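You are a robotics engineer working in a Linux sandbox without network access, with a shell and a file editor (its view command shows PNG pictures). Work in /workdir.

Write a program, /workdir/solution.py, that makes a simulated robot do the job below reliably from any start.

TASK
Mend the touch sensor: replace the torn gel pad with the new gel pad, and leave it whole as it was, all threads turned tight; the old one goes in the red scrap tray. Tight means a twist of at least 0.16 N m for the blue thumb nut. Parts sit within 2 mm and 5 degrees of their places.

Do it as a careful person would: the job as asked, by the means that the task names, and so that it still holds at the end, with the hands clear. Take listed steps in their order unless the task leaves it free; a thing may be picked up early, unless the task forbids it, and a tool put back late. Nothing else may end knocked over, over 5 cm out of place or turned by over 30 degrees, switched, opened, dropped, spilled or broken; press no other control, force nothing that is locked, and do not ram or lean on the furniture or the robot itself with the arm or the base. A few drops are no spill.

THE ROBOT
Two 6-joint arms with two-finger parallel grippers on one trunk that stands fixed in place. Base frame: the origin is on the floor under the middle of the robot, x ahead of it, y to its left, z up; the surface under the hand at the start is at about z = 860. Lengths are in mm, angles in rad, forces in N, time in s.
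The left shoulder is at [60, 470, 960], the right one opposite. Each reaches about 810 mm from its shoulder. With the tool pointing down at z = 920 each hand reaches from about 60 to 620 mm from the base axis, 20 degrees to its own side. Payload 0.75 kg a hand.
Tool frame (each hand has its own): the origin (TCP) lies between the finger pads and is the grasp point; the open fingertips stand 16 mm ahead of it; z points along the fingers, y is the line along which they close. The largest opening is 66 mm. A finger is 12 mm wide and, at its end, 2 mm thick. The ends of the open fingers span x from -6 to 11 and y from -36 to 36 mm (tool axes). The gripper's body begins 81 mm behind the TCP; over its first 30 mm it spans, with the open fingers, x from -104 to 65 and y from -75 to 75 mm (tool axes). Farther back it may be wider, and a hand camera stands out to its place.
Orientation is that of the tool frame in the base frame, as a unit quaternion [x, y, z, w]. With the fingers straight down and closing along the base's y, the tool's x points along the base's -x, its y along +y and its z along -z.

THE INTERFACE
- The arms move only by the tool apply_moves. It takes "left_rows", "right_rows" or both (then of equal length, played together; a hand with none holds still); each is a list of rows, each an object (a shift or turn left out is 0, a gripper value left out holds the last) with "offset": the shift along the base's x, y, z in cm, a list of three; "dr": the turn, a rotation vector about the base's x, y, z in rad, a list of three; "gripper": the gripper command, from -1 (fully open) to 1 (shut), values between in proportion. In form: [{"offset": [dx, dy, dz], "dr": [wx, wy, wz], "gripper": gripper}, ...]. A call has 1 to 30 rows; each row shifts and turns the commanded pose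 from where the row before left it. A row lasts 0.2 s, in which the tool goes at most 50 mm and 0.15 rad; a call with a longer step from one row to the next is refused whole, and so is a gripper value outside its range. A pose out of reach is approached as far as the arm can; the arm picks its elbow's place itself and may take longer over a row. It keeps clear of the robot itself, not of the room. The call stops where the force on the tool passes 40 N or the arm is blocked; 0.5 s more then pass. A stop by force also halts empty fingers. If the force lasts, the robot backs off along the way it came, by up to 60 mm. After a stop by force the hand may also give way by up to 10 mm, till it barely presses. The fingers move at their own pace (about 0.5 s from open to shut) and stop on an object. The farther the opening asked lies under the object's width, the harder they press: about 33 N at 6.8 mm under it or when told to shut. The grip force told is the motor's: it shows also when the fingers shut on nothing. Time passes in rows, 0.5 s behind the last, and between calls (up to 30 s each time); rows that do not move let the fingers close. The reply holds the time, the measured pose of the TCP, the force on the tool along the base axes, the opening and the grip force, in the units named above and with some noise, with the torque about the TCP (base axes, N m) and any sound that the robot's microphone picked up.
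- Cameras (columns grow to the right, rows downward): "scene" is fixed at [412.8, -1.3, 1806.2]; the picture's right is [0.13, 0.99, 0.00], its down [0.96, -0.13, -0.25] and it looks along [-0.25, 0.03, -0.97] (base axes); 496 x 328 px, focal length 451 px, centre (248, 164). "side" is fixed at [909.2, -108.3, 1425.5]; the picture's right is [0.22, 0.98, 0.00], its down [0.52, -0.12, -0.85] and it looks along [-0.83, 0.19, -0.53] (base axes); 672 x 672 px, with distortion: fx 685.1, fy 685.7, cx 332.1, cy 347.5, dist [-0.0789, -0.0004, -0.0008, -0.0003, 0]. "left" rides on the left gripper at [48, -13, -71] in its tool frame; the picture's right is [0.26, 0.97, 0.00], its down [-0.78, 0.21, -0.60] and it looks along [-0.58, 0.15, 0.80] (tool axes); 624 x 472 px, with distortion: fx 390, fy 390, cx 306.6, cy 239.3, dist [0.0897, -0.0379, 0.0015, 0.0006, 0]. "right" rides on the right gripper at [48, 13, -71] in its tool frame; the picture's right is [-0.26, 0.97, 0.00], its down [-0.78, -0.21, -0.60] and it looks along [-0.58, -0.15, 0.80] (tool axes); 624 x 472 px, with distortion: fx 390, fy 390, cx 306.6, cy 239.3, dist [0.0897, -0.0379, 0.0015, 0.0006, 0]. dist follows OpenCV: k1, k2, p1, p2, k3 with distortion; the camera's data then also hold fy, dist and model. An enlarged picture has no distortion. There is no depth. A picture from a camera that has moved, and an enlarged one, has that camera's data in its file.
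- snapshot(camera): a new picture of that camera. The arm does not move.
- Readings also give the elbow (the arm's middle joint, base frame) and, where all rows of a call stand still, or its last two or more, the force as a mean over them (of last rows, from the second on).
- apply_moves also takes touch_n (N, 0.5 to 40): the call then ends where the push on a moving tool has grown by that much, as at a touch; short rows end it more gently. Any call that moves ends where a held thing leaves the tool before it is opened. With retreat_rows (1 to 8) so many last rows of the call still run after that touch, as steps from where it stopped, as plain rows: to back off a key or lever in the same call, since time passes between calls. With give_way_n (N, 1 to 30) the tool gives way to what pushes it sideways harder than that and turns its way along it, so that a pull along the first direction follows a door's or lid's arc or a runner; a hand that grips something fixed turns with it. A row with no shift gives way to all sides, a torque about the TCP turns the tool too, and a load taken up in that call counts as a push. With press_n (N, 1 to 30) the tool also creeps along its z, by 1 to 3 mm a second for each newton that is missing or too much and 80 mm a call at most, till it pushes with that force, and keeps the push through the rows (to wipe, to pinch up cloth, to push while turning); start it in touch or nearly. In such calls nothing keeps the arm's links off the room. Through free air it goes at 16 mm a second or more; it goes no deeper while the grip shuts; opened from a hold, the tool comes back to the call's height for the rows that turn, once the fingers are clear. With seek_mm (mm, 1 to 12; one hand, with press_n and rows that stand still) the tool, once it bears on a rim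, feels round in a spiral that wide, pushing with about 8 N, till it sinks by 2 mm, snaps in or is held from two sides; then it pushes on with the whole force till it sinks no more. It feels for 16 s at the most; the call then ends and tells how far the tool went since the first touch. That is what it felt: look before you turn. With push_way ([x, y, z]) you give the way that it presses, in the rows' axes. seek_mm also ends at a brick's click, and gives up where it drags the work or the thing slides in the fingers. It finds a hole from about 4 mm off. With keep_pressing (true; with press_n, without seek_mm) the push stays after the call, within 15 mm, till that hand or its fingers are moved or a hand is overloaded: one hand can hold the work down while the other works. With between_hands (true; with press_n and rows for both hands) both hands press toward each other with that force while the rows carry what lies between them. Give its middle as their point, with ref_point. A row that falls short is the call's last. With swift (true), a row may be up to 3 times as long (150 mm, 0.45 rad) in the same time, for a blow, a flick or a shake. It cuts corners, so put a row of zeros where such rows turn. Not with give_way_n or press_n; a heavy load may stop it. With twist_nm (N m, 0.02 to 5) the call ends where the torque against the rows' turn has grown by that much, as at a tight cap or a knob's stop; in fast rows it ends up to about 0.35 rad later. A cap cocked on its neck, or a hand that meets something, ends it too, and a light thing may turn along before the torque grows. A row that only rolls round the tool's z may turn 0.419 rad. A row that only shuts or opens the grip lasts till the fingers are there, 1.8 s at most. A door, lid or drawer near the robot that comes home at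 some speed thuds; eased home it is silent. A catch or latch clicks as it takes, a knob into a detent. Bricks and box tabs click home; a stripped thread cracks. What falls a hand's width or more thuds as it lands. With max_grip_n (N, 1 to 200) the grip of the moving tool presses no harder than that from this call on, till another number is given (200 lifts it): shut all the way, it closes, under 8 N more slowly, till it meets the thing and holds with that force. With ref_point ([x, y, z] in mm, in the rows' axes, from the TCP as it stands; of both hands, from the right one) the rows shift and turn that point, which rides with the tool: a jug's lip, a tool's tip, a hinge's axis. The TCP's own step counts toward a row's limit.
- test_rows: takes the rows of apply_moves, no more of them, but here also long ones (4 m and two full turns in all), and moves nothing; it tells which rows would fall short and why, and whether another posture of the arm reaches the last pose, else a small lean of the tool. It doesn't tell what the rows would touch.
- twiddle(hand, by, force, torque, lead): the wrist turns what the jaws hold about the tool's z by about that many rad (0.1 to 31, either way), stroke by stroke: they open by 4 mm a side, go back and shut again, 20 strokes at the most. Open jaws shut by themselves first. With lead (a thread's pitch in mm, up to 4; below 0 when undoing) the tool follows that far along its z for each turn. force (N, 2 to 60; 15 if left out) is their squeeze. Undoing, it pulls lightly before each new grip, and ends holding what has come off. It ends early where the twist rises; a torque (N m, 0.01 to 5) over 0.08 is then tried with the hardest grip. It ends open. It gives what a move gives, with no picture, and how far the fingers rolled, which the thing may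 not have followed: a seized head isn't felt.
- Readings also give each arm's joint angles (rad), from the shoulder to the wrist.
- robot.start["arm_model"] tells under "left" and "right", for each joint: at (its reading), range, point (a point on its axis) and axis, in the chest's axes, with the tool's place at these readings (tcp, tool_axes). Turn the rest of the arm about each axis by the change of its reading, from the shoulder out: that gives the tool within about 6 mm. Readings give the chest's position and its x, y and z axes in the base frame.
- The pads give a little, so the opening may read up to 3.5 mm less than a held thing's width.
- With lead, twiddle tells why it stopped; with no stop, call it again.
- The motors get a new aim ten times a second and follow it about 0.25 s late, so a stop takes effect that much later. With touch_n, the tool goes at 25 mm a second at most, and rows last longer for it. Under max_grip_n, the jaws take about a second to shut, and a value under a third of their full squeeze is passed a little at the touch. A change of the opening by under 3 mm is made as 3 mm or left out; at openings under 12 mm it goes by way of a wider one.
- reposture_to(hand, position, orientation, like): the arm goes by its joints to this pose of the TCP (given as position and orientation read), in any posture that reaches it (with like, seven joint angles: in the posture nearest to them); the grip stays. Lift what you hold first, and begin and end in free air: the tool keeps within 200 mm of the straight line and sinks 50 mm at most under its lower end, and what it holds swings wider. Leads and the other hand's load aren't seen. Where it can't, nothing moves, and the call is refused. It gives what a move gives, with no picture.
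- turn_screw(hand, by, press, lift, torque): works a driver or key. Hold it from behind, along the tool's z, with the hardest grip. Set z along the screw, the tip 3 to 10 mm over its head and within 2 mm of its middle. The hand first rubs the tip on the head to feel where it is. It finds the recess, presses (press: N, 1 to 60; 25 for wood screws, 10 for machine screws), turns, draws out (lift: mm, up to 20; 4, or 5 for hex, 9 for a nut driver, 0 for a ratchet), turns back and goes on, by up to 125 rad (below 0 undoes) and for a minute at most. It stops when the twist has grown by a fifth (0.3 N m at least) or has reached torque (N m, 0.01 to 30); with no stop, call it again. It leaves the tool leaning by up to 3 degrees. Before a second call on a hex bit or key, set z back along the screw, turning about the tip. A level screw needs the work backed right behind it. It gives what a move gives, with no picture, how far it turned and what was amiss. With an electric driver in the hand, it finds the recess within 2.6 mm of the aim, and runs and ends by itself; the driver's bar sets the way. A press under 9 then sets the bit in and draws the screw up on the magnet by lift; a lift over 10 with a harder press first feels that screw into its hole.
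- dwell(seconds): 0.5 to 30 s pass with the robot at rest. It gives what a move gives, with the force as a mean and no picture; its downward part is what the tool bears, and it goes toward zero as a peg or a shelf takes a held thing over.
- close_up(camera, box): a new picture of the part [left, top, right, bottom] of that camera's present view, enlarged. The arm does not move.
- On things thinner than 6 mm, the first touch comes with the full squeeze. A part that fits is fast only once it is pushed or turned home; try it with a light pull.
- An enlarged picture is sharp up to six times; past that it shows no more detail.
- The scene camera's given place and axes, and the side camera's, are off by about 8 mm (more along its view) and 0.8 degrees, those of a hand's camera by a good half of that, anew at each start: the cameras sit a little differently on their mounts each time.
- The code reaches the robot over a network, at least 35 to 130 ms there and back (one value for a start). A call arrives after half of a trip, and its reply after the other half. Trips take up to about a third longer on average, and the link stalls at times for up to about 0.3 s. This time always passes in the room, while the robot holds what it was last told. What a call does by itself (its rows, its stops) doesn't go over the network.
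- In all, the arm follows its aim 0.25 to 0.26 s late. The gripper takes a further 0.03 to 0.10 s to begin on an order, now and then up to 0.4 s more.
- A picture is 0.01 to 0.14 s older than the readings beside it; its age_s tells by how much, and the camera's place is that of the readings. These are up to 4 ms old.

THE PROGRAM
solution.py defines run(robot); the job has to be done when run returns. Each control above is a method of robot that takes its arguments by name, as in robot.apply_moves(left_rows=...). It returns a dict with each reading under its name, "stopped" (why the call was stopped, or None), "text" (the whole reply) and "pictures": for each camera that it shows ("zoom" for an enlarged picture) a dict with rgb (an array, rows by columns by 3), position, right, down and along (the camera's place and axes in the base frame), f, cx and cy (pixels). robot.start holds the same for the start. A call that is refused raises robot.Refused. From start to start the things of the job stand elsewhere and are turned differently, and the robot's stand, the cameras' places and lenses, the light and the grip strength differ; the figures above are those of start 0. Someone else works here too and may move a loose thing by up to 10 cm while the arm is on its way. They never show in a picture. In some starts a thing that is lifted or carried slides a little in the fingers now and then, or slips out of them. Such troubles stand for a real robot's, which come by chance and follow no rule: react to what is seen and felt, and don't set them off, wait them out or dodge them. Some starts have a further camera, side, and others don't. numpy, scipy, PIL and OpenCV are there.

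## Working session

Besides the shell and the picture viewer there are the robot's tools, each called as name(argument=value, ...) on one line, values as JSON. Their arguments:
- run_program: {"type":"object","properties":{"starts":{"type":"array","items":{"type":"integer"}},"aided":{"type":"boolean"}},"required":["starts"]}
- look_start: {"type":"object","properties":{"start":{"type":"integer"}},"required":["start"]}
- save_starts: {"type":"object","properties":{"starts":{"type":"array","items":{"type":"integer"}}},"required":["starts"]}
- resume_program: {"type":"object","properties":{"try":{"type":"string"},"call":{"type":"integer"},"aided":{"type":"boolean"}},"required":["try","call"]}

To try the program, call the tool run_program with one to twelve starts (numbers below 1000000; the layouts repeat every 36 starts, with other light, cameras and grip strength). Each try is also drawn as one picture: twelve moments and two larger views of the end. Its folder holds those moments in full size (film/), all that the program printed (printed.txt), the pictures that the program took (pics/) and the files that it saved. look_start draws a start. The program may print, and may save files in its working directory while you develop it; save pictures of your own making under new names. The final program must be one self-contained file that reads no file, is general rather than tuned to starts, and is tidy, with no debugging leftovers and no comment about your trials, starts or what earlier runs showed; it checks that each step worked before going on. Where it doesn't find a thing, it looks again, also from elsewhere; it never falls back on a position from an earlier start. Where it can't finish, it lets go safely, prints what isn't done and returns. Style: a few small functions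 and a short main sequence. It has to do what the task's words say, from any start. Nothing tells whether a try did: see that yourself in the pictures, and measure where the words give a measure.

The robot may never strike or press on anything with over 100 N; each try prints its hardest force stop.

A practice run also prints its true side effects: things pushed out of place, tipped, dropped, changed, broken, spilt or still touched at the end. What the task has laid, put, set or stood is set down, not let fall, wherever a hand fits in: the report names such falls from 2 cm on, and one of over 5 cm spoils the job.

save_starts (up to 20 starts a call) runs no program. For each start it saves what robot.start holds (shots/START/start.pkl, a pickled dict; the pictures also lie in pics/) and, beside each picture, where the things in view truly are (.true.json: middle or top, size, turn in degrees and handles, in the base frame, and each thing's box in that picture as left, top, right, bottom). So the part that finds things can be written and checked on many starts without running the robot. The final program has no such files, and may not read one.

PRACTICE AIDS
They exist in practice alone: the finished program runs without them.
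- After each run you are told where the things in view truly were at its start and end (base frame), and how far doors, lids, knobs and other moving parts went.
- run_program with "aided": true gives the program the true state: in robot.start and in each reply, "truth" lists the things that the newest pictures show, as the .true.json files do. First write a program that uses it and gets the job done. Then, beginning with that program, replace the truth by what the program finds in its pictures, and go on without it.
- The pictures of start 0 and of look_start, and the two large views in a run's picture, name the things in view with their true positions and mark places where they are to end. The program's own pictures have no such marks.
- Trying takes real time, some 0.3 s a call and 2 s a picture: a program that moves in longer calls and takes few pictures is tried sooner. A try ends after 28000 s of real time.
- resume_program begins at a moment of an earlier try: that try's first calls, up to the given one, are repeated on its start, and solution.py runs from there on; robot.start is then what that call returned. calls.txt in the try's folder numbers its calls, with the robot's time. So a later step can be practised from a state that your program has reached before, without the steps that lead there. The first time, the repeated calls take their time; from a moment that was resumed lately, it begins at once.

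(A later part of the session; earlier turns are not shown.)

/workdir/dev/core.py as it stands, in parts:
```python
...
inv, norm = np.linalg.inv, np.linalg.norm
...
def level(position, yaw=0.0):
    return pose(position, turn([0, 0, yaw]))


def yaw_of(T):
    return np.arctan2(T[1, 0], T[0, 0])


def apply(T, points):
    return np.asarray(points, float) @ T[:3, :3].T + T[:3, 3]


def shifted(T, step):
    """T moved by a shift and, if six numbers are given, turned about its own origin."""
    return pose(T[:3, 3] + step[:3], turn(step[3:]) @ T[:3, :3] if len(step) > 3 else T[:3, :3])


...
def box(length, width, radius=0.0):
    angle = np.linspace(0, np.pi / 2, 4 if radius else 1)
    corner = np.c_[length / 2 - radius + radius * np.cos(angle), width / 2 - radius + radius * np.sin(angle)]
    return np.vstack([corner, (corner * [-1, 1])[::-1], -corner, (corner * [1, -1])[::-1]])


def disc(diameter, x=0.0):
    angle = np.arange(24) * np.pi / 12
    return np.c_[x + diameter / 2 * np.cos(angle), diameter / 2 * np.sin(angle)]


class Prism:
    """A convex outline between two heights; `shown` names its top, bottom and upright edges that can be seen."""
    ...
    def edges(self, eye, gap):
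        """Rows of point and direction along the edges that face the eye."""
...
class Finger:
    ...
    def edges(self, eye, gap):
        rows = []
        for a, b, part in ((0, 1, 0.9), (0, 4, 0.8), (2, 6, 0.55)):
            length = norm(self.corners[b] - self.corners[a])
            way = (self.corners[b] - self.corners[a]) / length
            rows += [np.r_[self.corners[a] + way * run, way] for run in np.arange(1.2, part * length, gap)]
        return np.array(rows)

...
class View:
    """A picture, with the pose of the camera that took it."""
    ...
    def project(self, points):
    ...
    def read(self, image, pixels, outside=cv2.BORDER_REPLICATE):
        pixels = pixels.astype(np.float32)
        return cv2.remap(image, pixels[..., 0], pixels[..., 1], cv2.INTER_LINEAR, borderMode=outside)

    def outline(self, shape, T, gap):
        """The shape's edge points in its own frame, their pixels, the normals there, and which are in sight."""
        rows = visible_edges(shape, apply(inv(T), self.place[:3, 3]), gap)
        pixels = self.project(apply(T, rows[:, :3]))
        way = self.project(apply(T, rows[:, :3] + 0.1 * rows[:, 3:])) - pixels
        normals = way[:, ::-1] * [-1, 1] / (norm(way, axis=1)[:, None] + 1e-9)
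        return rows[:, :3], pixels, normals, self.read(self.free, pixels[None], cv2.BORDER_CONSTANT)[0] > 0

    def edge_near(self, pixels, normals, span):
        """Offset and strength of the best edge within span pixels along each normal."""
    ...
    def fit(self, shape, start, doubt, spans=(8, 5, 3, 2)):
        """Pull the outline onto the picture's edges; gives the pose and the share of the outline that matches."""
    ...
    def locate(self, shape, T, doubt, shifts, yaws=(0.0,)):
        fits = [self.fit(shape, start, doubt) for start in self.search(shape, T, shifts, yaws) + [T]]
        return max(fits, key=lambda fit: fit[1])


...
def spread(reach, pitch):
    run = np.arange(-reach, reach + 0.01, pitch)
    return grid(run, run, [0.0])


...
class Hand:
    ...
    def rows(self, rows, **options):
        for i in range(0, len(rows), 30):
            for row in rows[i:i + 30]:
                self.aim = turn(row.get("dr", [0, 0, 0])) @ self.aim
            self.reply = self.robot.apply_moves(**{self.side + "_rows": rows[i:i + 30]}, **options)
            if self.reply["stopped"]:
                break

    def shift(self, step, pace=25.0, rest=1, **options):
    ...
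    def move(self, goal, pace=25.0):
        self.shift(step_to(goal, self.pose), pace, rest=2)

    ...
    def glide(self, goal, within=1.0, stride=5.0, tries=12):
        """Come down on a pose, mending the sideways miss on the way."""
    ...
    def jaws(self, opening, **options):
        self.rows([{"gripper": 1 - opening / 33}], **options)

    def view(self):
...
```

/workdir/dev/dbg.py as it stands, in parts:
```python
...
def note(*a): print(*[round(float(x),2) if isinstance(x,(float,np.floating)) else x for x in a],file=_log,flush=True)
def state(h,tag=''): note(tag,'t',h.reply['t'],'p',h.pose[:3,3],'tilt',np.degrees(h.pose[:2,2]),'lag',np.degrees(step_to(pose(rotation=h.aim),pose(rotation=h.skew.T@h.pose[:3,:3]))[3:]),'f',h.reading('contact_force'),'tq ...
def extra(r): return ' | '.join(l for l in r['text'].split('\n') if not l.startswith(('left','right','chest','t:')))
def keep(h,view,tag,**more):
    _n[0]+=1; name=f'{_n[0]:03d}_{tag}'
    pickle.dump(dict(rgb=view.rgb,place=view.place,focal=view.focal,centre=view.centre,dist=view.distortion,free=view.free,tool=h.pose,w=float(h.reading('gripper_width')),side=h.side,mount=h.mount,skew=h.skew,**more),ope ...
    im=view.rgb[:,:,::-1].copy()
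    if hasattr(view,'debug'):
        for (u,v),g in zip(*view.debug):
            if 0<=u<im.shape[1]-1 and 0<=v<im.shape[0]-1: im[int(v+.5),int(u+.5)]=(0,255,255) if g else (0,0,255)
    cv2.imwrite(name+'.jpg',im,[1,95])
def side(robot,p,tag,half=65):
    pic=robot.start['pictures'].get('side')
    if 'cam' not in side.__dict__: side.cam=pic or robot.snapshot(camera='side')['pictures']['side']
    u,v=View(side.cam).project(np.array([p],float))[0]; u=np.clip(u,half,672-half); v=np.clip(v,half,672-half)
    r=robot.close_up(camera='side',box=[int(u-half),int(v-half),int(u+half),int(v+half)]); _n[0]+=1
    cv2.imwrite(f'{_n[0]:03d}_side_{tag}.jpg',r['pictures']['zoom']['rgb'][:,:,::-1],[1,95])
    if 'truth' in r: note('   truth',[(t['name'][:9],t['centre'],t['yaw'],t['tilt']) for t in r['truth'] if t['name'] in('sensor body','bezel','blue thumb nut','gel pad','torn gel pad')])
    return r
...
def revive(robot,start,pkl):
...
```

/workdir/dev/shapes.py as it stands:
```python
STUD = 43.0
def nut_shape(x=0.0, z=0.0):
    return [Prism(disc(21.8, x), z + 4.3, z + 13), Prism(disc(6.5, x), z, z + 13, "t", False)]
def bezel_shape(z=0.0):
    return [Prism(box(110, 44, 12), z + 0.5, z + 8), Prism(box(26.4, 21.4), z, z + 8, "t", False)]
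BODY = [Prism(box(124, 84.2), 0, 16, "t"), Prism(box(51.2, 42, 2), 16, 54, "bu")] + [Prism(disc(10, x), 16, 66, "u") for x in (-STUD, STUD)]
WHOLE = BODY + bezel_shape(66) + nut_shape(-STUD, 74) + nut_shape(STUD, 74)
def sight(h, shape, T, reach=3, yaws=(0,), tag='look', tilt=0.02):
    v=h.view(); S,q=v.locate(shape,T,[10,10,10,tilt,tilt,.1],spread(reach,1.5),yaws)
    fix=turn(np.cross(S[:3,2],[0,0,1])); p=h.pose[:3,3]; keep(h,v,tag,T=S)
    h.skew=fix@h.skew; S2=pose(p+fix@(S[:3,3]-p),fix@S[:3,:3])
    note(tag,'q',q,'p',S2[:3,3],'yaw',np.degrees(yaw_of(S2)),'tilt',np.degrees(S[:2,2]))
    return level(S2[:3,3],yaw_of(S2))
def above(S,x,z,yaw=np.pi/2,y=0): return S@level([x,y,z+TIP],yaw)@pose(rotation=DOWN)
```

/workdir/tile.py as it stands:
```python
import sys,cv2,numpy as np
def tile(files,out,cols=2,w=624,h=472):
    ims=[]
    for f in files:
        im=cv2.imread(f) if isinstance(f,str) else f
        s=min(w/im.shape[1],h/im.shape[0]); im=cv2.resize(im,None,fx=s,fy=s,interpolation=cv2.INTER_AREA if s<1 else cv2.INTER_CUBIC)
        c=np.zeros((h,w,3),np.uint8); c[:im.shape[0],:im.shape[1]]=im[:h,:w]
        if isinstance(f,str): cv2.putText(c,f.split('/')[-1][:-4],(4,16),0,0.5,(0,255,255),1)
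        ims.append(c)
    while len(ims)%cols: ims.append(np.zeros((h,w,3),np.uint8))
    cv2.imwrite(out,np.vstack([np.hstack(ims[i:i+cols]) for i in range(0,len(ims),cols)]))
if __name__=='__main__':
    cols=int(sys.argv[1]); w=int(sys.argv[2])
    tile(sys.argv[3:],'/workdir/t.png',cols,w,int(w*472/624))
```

View /workdir/t.png

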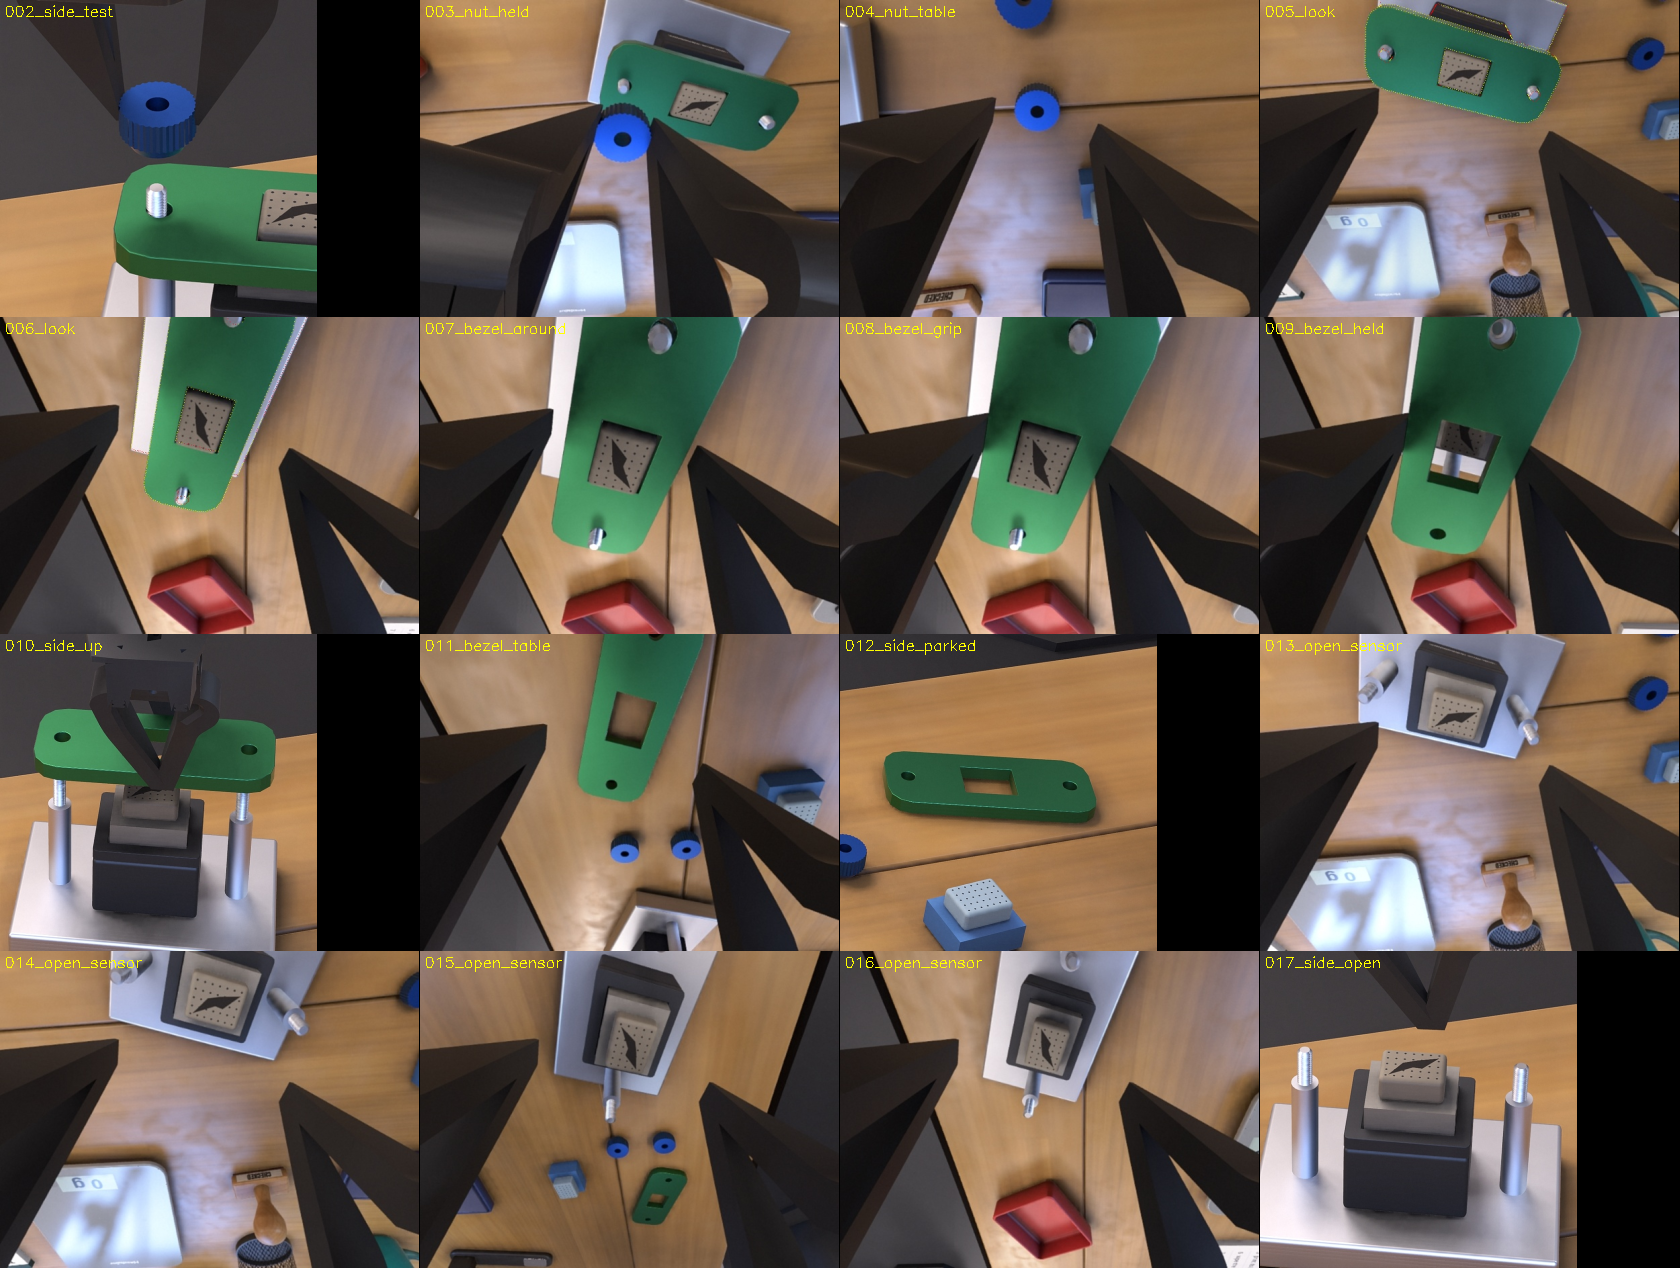

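```bash
cd /workdir; head -2 runs/012_start0/calls.txt; tail -3 runs/012_start0/calls.txt; cat > dev/e9.py <<'E'
def lower(L,P,z,yaw,name):
    L.move(above(P,0,110,yaw)); L.move(above(P,0,z+14,yaw)); state(L,'over')
    L.shift([0,0,-30],3,rest=0,touch_n=5); state(L,'touched'); note(extra(L.reply))
def run(robot):
    L,R=revive(robot,0,'/workdir/runs/012_start0/016_open_sensor.pkl')
    S=level([327.98,60.7,857.34],np.radians(-112.67))
    L.glide(above(S,0,95,0),2); keep(L,L.view(),'pad_above',T=S); L.jaws(44)
    L.glide(above(S,0,60,0),1,7); L.shift([0,0,4]); state(L); keep(L,L.view(),'pad_around',T=S)
    L.jaws(0); state(L,'grip'); L.shift([0,0,25],3); state(L,'lifted'); keep(L,L.view(),'pad_held',T=S); L.shift([0,0,30]); keep(L,L.view(),'pad_held',T=S); side(robot,apply(S,[0,0,70]),'up',50)
    P=level([400,-20,S[2,3]],yaw_of(S)); L.shift([0,0,20]); lower(L,P,10,0,'pad')
    L.jaws(50); state(L,'released'); L.shift([0,0,40]); keep(L,L.view(),'old_table',T=P); L.shift([0,0,90])
    L.jaws(66)
    for yaw,x,y,z in((0,0,0,95),(0,-25,0,130),(np.pi/2,0,-25,100),(np.pi/2,0,-30,140),(np.pi,25,0,110)):
        L.move(above(S,x,z,yaw,y)); keep(L,L.view(),'bare',T=S)
    side(robot,apply(S,[0,0,50]),'bare',35)
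    N=level([405,241,857],np.radians(-85)); L.move(above(S,0,130,np.pi/2))
    for yaw,x,y,z in((np.pi/2,0,0,130),(np.pi/2,0,-10,50),(0,0,0,45),(0,25,0,50)):
        L.move(above(N,x,z,yaw,y)); keep(L,L.view(),'new',T=N)
    T=level([298,-195,857],np.radians(-63))
    for yaw,x,y,z in((np.pi/2,0,0,130),(0,0,0,90)):
        R.move(above(T,x,z,yaw,y)); keep(R,R.view(),'tray',T=T)
E
cat dev/core.py dev/dbg.py dev/shapes.py dev/e9.py > solution.py
```

```text
1 3.8 s apply_moves
2 6.3 s apply_moves
220 312.8 s apply_moves
221 312.9 s snapshot
222 313.0 s close_up
```

resume_program(try="runs/012_start0", call=220, aided=true)

```text
start 0: the program ran to its end; ended at 370 s after 56 calls; force stops 0; side effects: none; picture: runs/013_start0/film.png
truly, at the start (base frame, mm): sensor body middle [323.0, 59.0, 900.0], turned -112.0 degrees; gel pad middle [405.0, 241.0, 873.0], turned -85.0 degrees; bezel middle [323.0, 59.0, 930.0], turned -112.0 degrees; blue thumb nut middle [338.0, 99.0, 940.0], turned -112.0 degrees; blue thumb nut middle [307.0, 19.0, 940.0], turned -112.0 degrees; torn gel pad middle [323.0, 59.0, 923.0], turned -112.0 degrees; red scrap tray top [298.0, -195.0, 864.0], turned -63.0 degrees; scrap tray middle [298.0, -195.0, 873.0], turned -63.0 degrees; ink pad middle [540.0, 240.0, 866.0], turned -94.0 degrees; kitchen scale tare button middle [507.0, -142.0, 879.0], slid to -0.0 (shut 0.0, open 2.0); rubber stamp middle [540.0, 100.0, 899.0], turned -82.0 degrees; stapler arm middle [551.0, 430.0, 901.0], turned to -0.0 degrees (shut 0.0, open 9.0); stapler middle [550.0, 430.0, 876.0], turned -15.0 degrees; kitchen scale middle [595.0, -90.0, 869.0], turned -92.0 degrees; mug middle [700.0, 280.0, 907.0], turned 110.0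 degrees; pen pot middle [695.0, 110.0, 909.0], turned -90.0 degrees
truly, at the end (base frame, mm): sensor body middle [299.0, 84.0, 900.0], turned -109.0 degrees; gel pad middle [405.0, 241.0, 873.0], turned -85.0 degrees; bezel middle [306.0, 300.0, 864.0], turned -108.0 degrees; blue thumb nut middle [298.0, 198.0, 866.0], turned -139.0 degrees; blue thumb nut middle [345.0, 199.0, 866.0], turned -87.0 degrees; torn gel pad middle [393.0, -10.0, 873.0], turned -136.0 degrees; red scrap tray top [298.0, -195.0, 864.0], turned -63.0 degrees; scrap tray middle [298.0, -195.0, 873.0], turned -63.0 degrees; ink pad middle [540.0, 240.0, 866.0], turned -94.0 degrees; rubber stamp middle [540.0, 100.0, 899.0], turned -82.0 degrees; kitchen scale tare button middle [507.0, -142.0, 879.0], slid to -0.0 (shut 0.0, open 2.0); stapler arm middle [551.0, 430.0, 901.0], turned to -0.0 degrees (shut 0.0, open 9.0); stapler middle [550.0, 430.0, 876.0], turned -15.0 degrees; pen pot middle [695.0, 110.0, 909.0], turned -90.0 degrees; kitchen scale middle [595.0, -90.0, 869.0], turned -92.0 degrees; notepad middle [600.0, -320.0, 864.0], turned -87.0 degrees
truly, parts that move: kitchen scale tare button slides from 0 (shut) to 2 (open) mm: -0 at the start, -0 to -0 on the way, -0 at the end; stapler arm turns from 0 (shut) to 9 (open) degrees: -0 at the start, -0 to -0 on the way, -0 at the end; spray trigger turns from 0 (shut) to 17 (open) degrees: -0 at the start, -0 to -0 on the way, -0 at the end
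```

```bash
cd /workdir; d=$(ls -d runs/* | tail -1); echo $d; cut -c1-330 $d/log.txt | sed 's/  */ /g' | grep -v glide | head -82; python3 tile.py 4 420 $(ls $d/*.jpg | tail -20)
```

```text
runs/013_start0
 t 324.7 p [327.8 61.4 932.6] tilt [-1.29 2.53] lag [0.19 0.09 0.9 ] f [-1.8 1.9 -0.3] tq [-0.14 -0.02 -0.02] w 44.0 gf 0.0 q6 -0.94 
grip t 325.7 p [327.8 61.6 932.6] tilt [-1.36 2.62] lag [0.09 0.03 0.73] f [-0.7 1.6 0.5] tq [-0.14 -0.12 -0.03] w 29.0 gf 33.0 q6 -0.94 
lifted t 328.2 p [326.7 62.4 949.5] tilt [-1.84 3.55] lag [-0.83 -0.44 0.48] f [-2.1 3.4 -1.3] tq [-0.13 -0.07 0. ] w 29.0 gf 33.1 q6 -0.94 
 truth [('sensor bo', [322.0, 60.0, 900.0], -110.0, 0), ('gel pad', [405.0, 241.0, 873.0], -85.0, 0), ('bezel', [306.0, 300.0, 864.0], -108.0, 0), ('blue thum', [298.0, 198.0, 866.0], -139.0, 0), ('blue thum', [345.0, 199.0, 866.0], -87.0, 0), ('torn gel ', [322.0, 61.0, 967.0], -110.0, 2)]
over t 333.3 p [389. -8.1 924. ] tilt [-0.18 0.24] lag [-1.96 -1.22 -0.01] f [-1.1 1.8 1.4] tq [-0.11 -0.01 -0.02] w 29.0 gf 33.2 q6 -1.0 
touched t 334.9 p [390.4 -8.9 907.4] tilt [-0.4 0.78] lag [-2.51 -1.44 0.13] f [-0.4 -0.3 0.1] tq [-0.16 -0.02 0.03] w 29.0 gf 32.9 q6 -1.0 stopped in row 5 (left hand): the force on the tool changed by as much as was asked; the commanded pose now lies on the row's line, as far along as the tool got
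stopped in row 5 (left hand): the force on the tool changed by as much as was asked; the commanded pose now lies on the row's line, as far along as the tool got
released t 335.8 p [388.9 -6.8 901.4] tilt [-0.96 1.64] lag [-3.37 -2.02 0.2 ] f [ 1. -2.4 0.8] tq [ 0.13 0.12 -0.04] w 50.0 gf 0.0 q6 -0.99 
 truth [('sensor bo', [299.0, 84.0, 900.0], -109.0, 0), ('gel pad', [405.0, 241.0, 873.0], -85.0, 0), ('bezel', [306.0, 300.0, 864.0], -108.0, 0), ('blue thum', [298.0, 198.0, 866.0], -139.0, 0), ('blue thum', [345.0, 199.0, 866.0], -87.0, 0), ('torn gel ', [393.0, -10.0, 873.0], -136.0, 0)]
right mount [-9.76 3.64 4.65] 1.0
```

View /workdir/t.png

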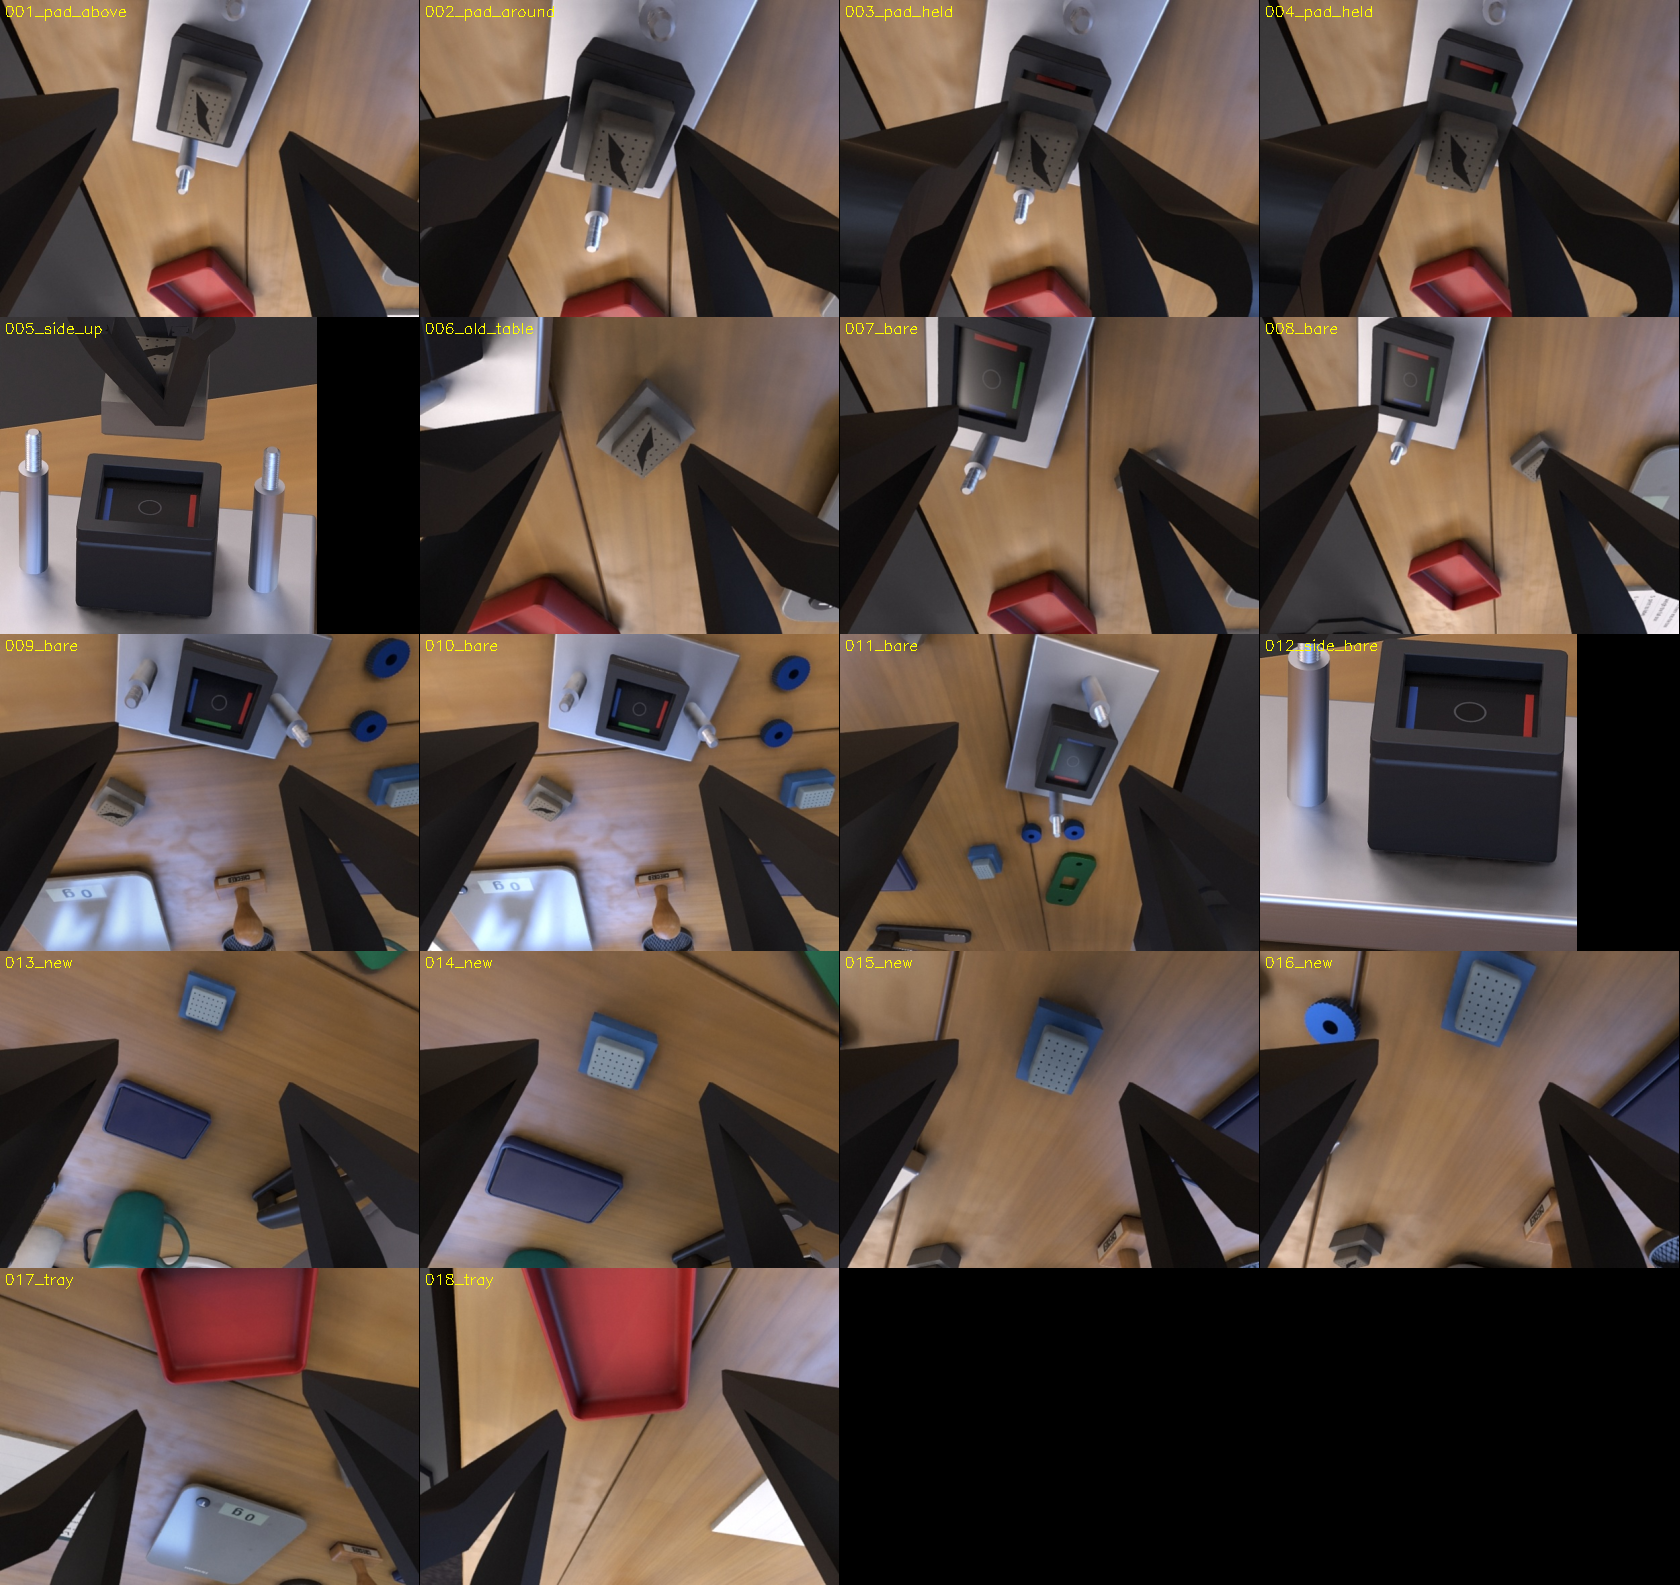

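```bash
cd /workdir; python3 - <<'E'
import cv2,pickle,numpy as np
from tile import tile
def crop(f,x,y,s=130):
    im=pickle.load(open(f,'rb'))['rgb'][:,:,::-1]; return cv2.resize(im[max(y-s,0):max(y-s,0)+2*s,x-s:x+s],None,fx=2.1,fy=2.1,interpolation=cv2.INTER_CUBIC)
d='runs/013_start0/'
tile([crop(d+'009_bare.pkl',330,110,150),crop(d+'011_bare.pkl',340,170,150),crop(d+'002_pad_around.pkl',310,180,170),crop(d+'015_new.pkl',330,140,100),crop('runs/012_start0/013_open_sensor.pkl',310,110,170),cv2.imread(d+'005_side_up.jpg')],'t.png',3,560,560)
E
```

```text
(no output)
```

View /workdir/t.png

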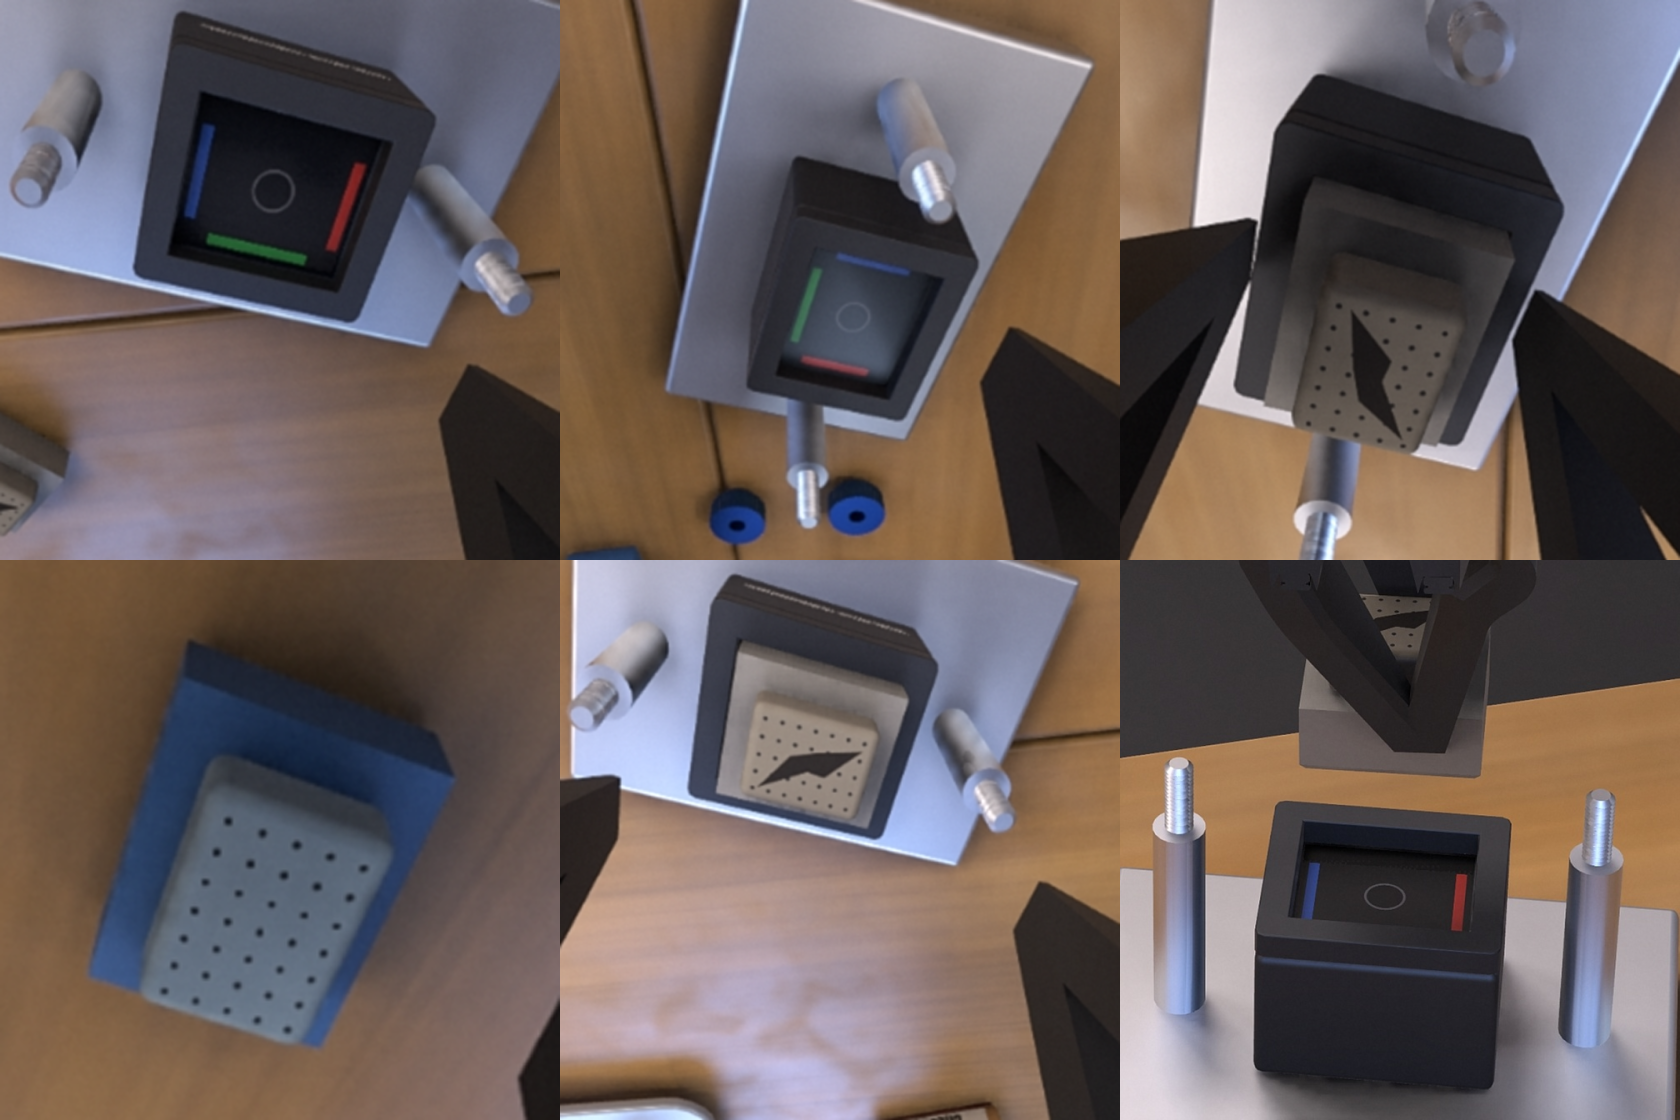

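```bash
cd /workdir; cat > dev/off.py <<'E'
import sys,pickle,glob; sys.path.insert(0,'/workdir')
exec(open('/workdir/dev/core.py').read())
from tile import tile
np.set_printoptions(precision=2,suppress=True,linewidth=200)
def note(*a): pass
def load(f):
    k=pickle.load(open(f,'rb'))
    v=View(dict(rgb=k['rgb'],f=k['focal'][0],fy=k['focal'][1],cx=k['centre'][0]+.5,cy=k['centre'][1]+.5,dist=k['dist']),k['place']); v.free=k['free'].copy(); v.k=k
    return v
def draw(v,items,scale=1,crop=None):
    im=cv2.resize(v.rgb[:,:,::-1],None,fx=scale,fy=scale,interpolation=cv2.INTER_CUBIC); al=[]
    for shape,T in items:
        pts,pix,n,seen=v.outline(shape,T,1.0); pix,n=pix[seen],n[seen]
        if not len(pix): continue
        off,st=v.edge_near(pix,n,3); al.append(pix)
        for (u,w),g in zip((pix+.5)*scale,(abs(off)<1)&(st>.054)): cv2.circle(im,(int(u),int(w)),0 if scale<2 else 1,(0,255,255) if g else (0,0,255),-1)
    if crop and al:
        al=np.vstack(al)*scale; lo=(al.min(0)-20).clip(0).astype(int); hi=(al.max(0)+20).astype(int); im=im[lo[1]:hi[1],lo[0]:hi[0]]
    return im
def refine(make,par,views,poses,rounds=5,prior=1.5):
    names=list(par); p0=np.array([par[n] for n in names],float); p=p0.copy(); poses=list(poses)
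    for it in range(rounds):
        sh=make(dict(zip(names,p))); H=np.eye(len(p))/prior**2; g=-(p-p0)/prior**2; qs=[]
        for i,v in enumerate(views):
            T,q=v.fit(sh,poses[i],[10,10,10,.1,.1,.1],(4,3,2) if it else (8,5,3,2)); poses[i]=T; qs.append(q)
            eye=apply(inv(T),v.place[:3,3]); pts,pix,n,seen=v.outline(sh,T,.8); pts,pix,n=pts[seen],pix[seen],n[seen]
            off,st=v.edge_near(pix,n,4 if it<2 else 2); w=((st-.03)/.08).clip(0,1)/(1+(off/(1.5 if it<2 else .7))**2)**2
            J=np.stack([((v.project(apply(shifted(T,d),pts))-pix)*n).sum(1)/d.sum() for d in np.diag([.01]*3+[1e-4]*3)],1)
            K=[]
            for j in range(len(p)):
                pp=p.copy(); pp[j]+=.1; s2=make(dict(zip(names,pp))); rows=np.vstack([part.edges(eye,.1) for part in s2])
                from scipy.spatial import cKDTree
                _,ix=cKDTree(rows[:,:3]).query(pts); d=rows[ix,:3]-pts; d-=rows[ix,3:]*(d*rows[ix,3:]).sum(1)[:,None]; d[norm(d,axis=1)>.16]=0
                K.append(((v.project(apply(T,pts+d))-pix)*n).sum(1)/.1)
            K=np.array(K).T; A=J.T@(J*w[:,None])+1e-3*np.eye(6); B=J.T@(K*w[:,None])
            H+=K.T@(K*w[:,None])-B.T@np.linalg.solve(A,B); g+=K.T@(w*off)-B.T@np.linalg.solve(A,J.T@(w*off))
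        p+=np.linalg.solve(H,g)
    sd=np.sqrt(np.diag(inv(H)))
    print({n:(round(a,2),round(b,2)) for n,a,b in zip(names,p,sd)},np.array(qs))
    return make(dict(zip(names,p))),poses
E
cat > dev/d1.py <<'E'
exec(open('/workdir/dev/off.py').read())
def bare(p):
    return [Prism(box(124,p['bw']),0,16,'t'),Prism(box(p['hl'],p['hw'],2),16,p['hz']),Prism(box(p['pl'],p['pw']),50,p['hz'],'t',False)]+[Prism(disc(p['pd'],x),16,p['pz'],'tu') for x in(-43,43)]+[Prism(disc(p['sd'],x),p['pz'],80,'u') for x in(-43,43)]+[Prism(disc(p['td'],x),80,p['sz'],'t') for x in(-43,43)]
vs=[load(f) for f in sorted(glob.glob('/workdir/runs/013_start0/*bare.pkl'))]
par=dict(bw=84.2,hl=51.2,hw=43,hz=56,pl=38,pw=32,pd=10,pz=66,sd=6,td=4,sz=81)
S=level([304,84,857],np.radians(-111))
ps=[v.locate(bare(par),S,[10,10,10,.05,.05,.1],spread(12,1.5),np.radians([-3,0,3]))[0] for v in vs]
sh,ps=refine(bare,par,vs,ps)
for T in ps: print(T[:3,3],np.degrees([yaw_of(T),*T[:2,2]]))
ims=[draw(v,[(sh,T)],2,1) for v,T in zip(vs,ps)]
def pad(p): return [Prism(box(36,p['cw']),0,p['cz']),Prism(box(p['gl'],p['gw'],2),p['cz'],p['gz'],'tu')]
vs=[load(f) for f in sorted(glob.glob('/workdir/runs/013_start0/*new.pkl'))]
par=dict(cw=30,cz=16,gl=25,gw=20,gz=26.5)
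ps=[v.locate(pad(par),v.k['T'],[10,10,10,.02,.02,.1],spread(18,1.5),np.radians([-6,0,6]))[0] for v in vs]
sh,ps=refine(pad,par,vs,ps)
for T in ps: print(T[:3,3],np.degrees([yaw_of(T),*T[:2,2]]))
ims+=[draw(v,[(sh,T)],4,1) for v,T in zip(vs,ps)]
tile(ims,'/workdir/t.png',3,560,480)
E
time python3 dev/d1.py
```

```text
{'bw': (np.float64(83.88), np.float64(0.05)), 'hl': (np.float64(49.7), np.float64(0.04)), 'hw': (np.float64(43.57), np.float64(0.04)), 'hz': (np.float64(54.83), np.float64(0.1)), 'pl': (np.float64(36.96), np.float64(0.05)), 'pw': (np.float64(31.08), np.float64(0.05)), 'pd': (np.float64(11.04), np.float64(0.03)), 'pz': (np.float64(63.66), np.float64(0.12)), 'sd': (np.float64(5.9), np.float64(0.05)), 'td': (np.float64(3.9), np.float64(0.08)), 'sz': (np.float64(80.08), np.float64(0.13))} [0.94 0.94 0.91 0.92 0.88]
[306.24  84.82 859.03] [-112.37   -1.19    0.05]
[306.28  85.24 858.79] [-111.98   -1.29   -0.03]
[305.78  83.16 859.65] [-112.28   -0.95    0.16]
[306.26  82.64 859.17] [-112.14   -0.96    0.34]
[306.85  82.71 859.6 ] [-111.93   -1.06    0.23]
{'cw': (np.float64(30.11), np.float64(0.06)), 'cz': (np.float64(14.02), np.float64(0.24)), 'gl': (np.float64(25.7), np.float64(0.06)), 'gw': (np.float64(20.05), np.float64(0.07)), 'gz': (np.float64(23.67), np.float64(0.3))} [1.   1.   0.92 0.92]
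[406.22 244.32 861.43] [-88.04   0.53  -1.79]
[406.27 241.89 860.71] [-88.97   0.61  -1.51]
[406.78 242.53 861.57] [-88.95  -1.59  -0.83]
[408.81 242.75 861.42] [-88.99  -1.05  -0.97]
real	0m3.343s
user	0m3.493s
sys	0m0.092s
```

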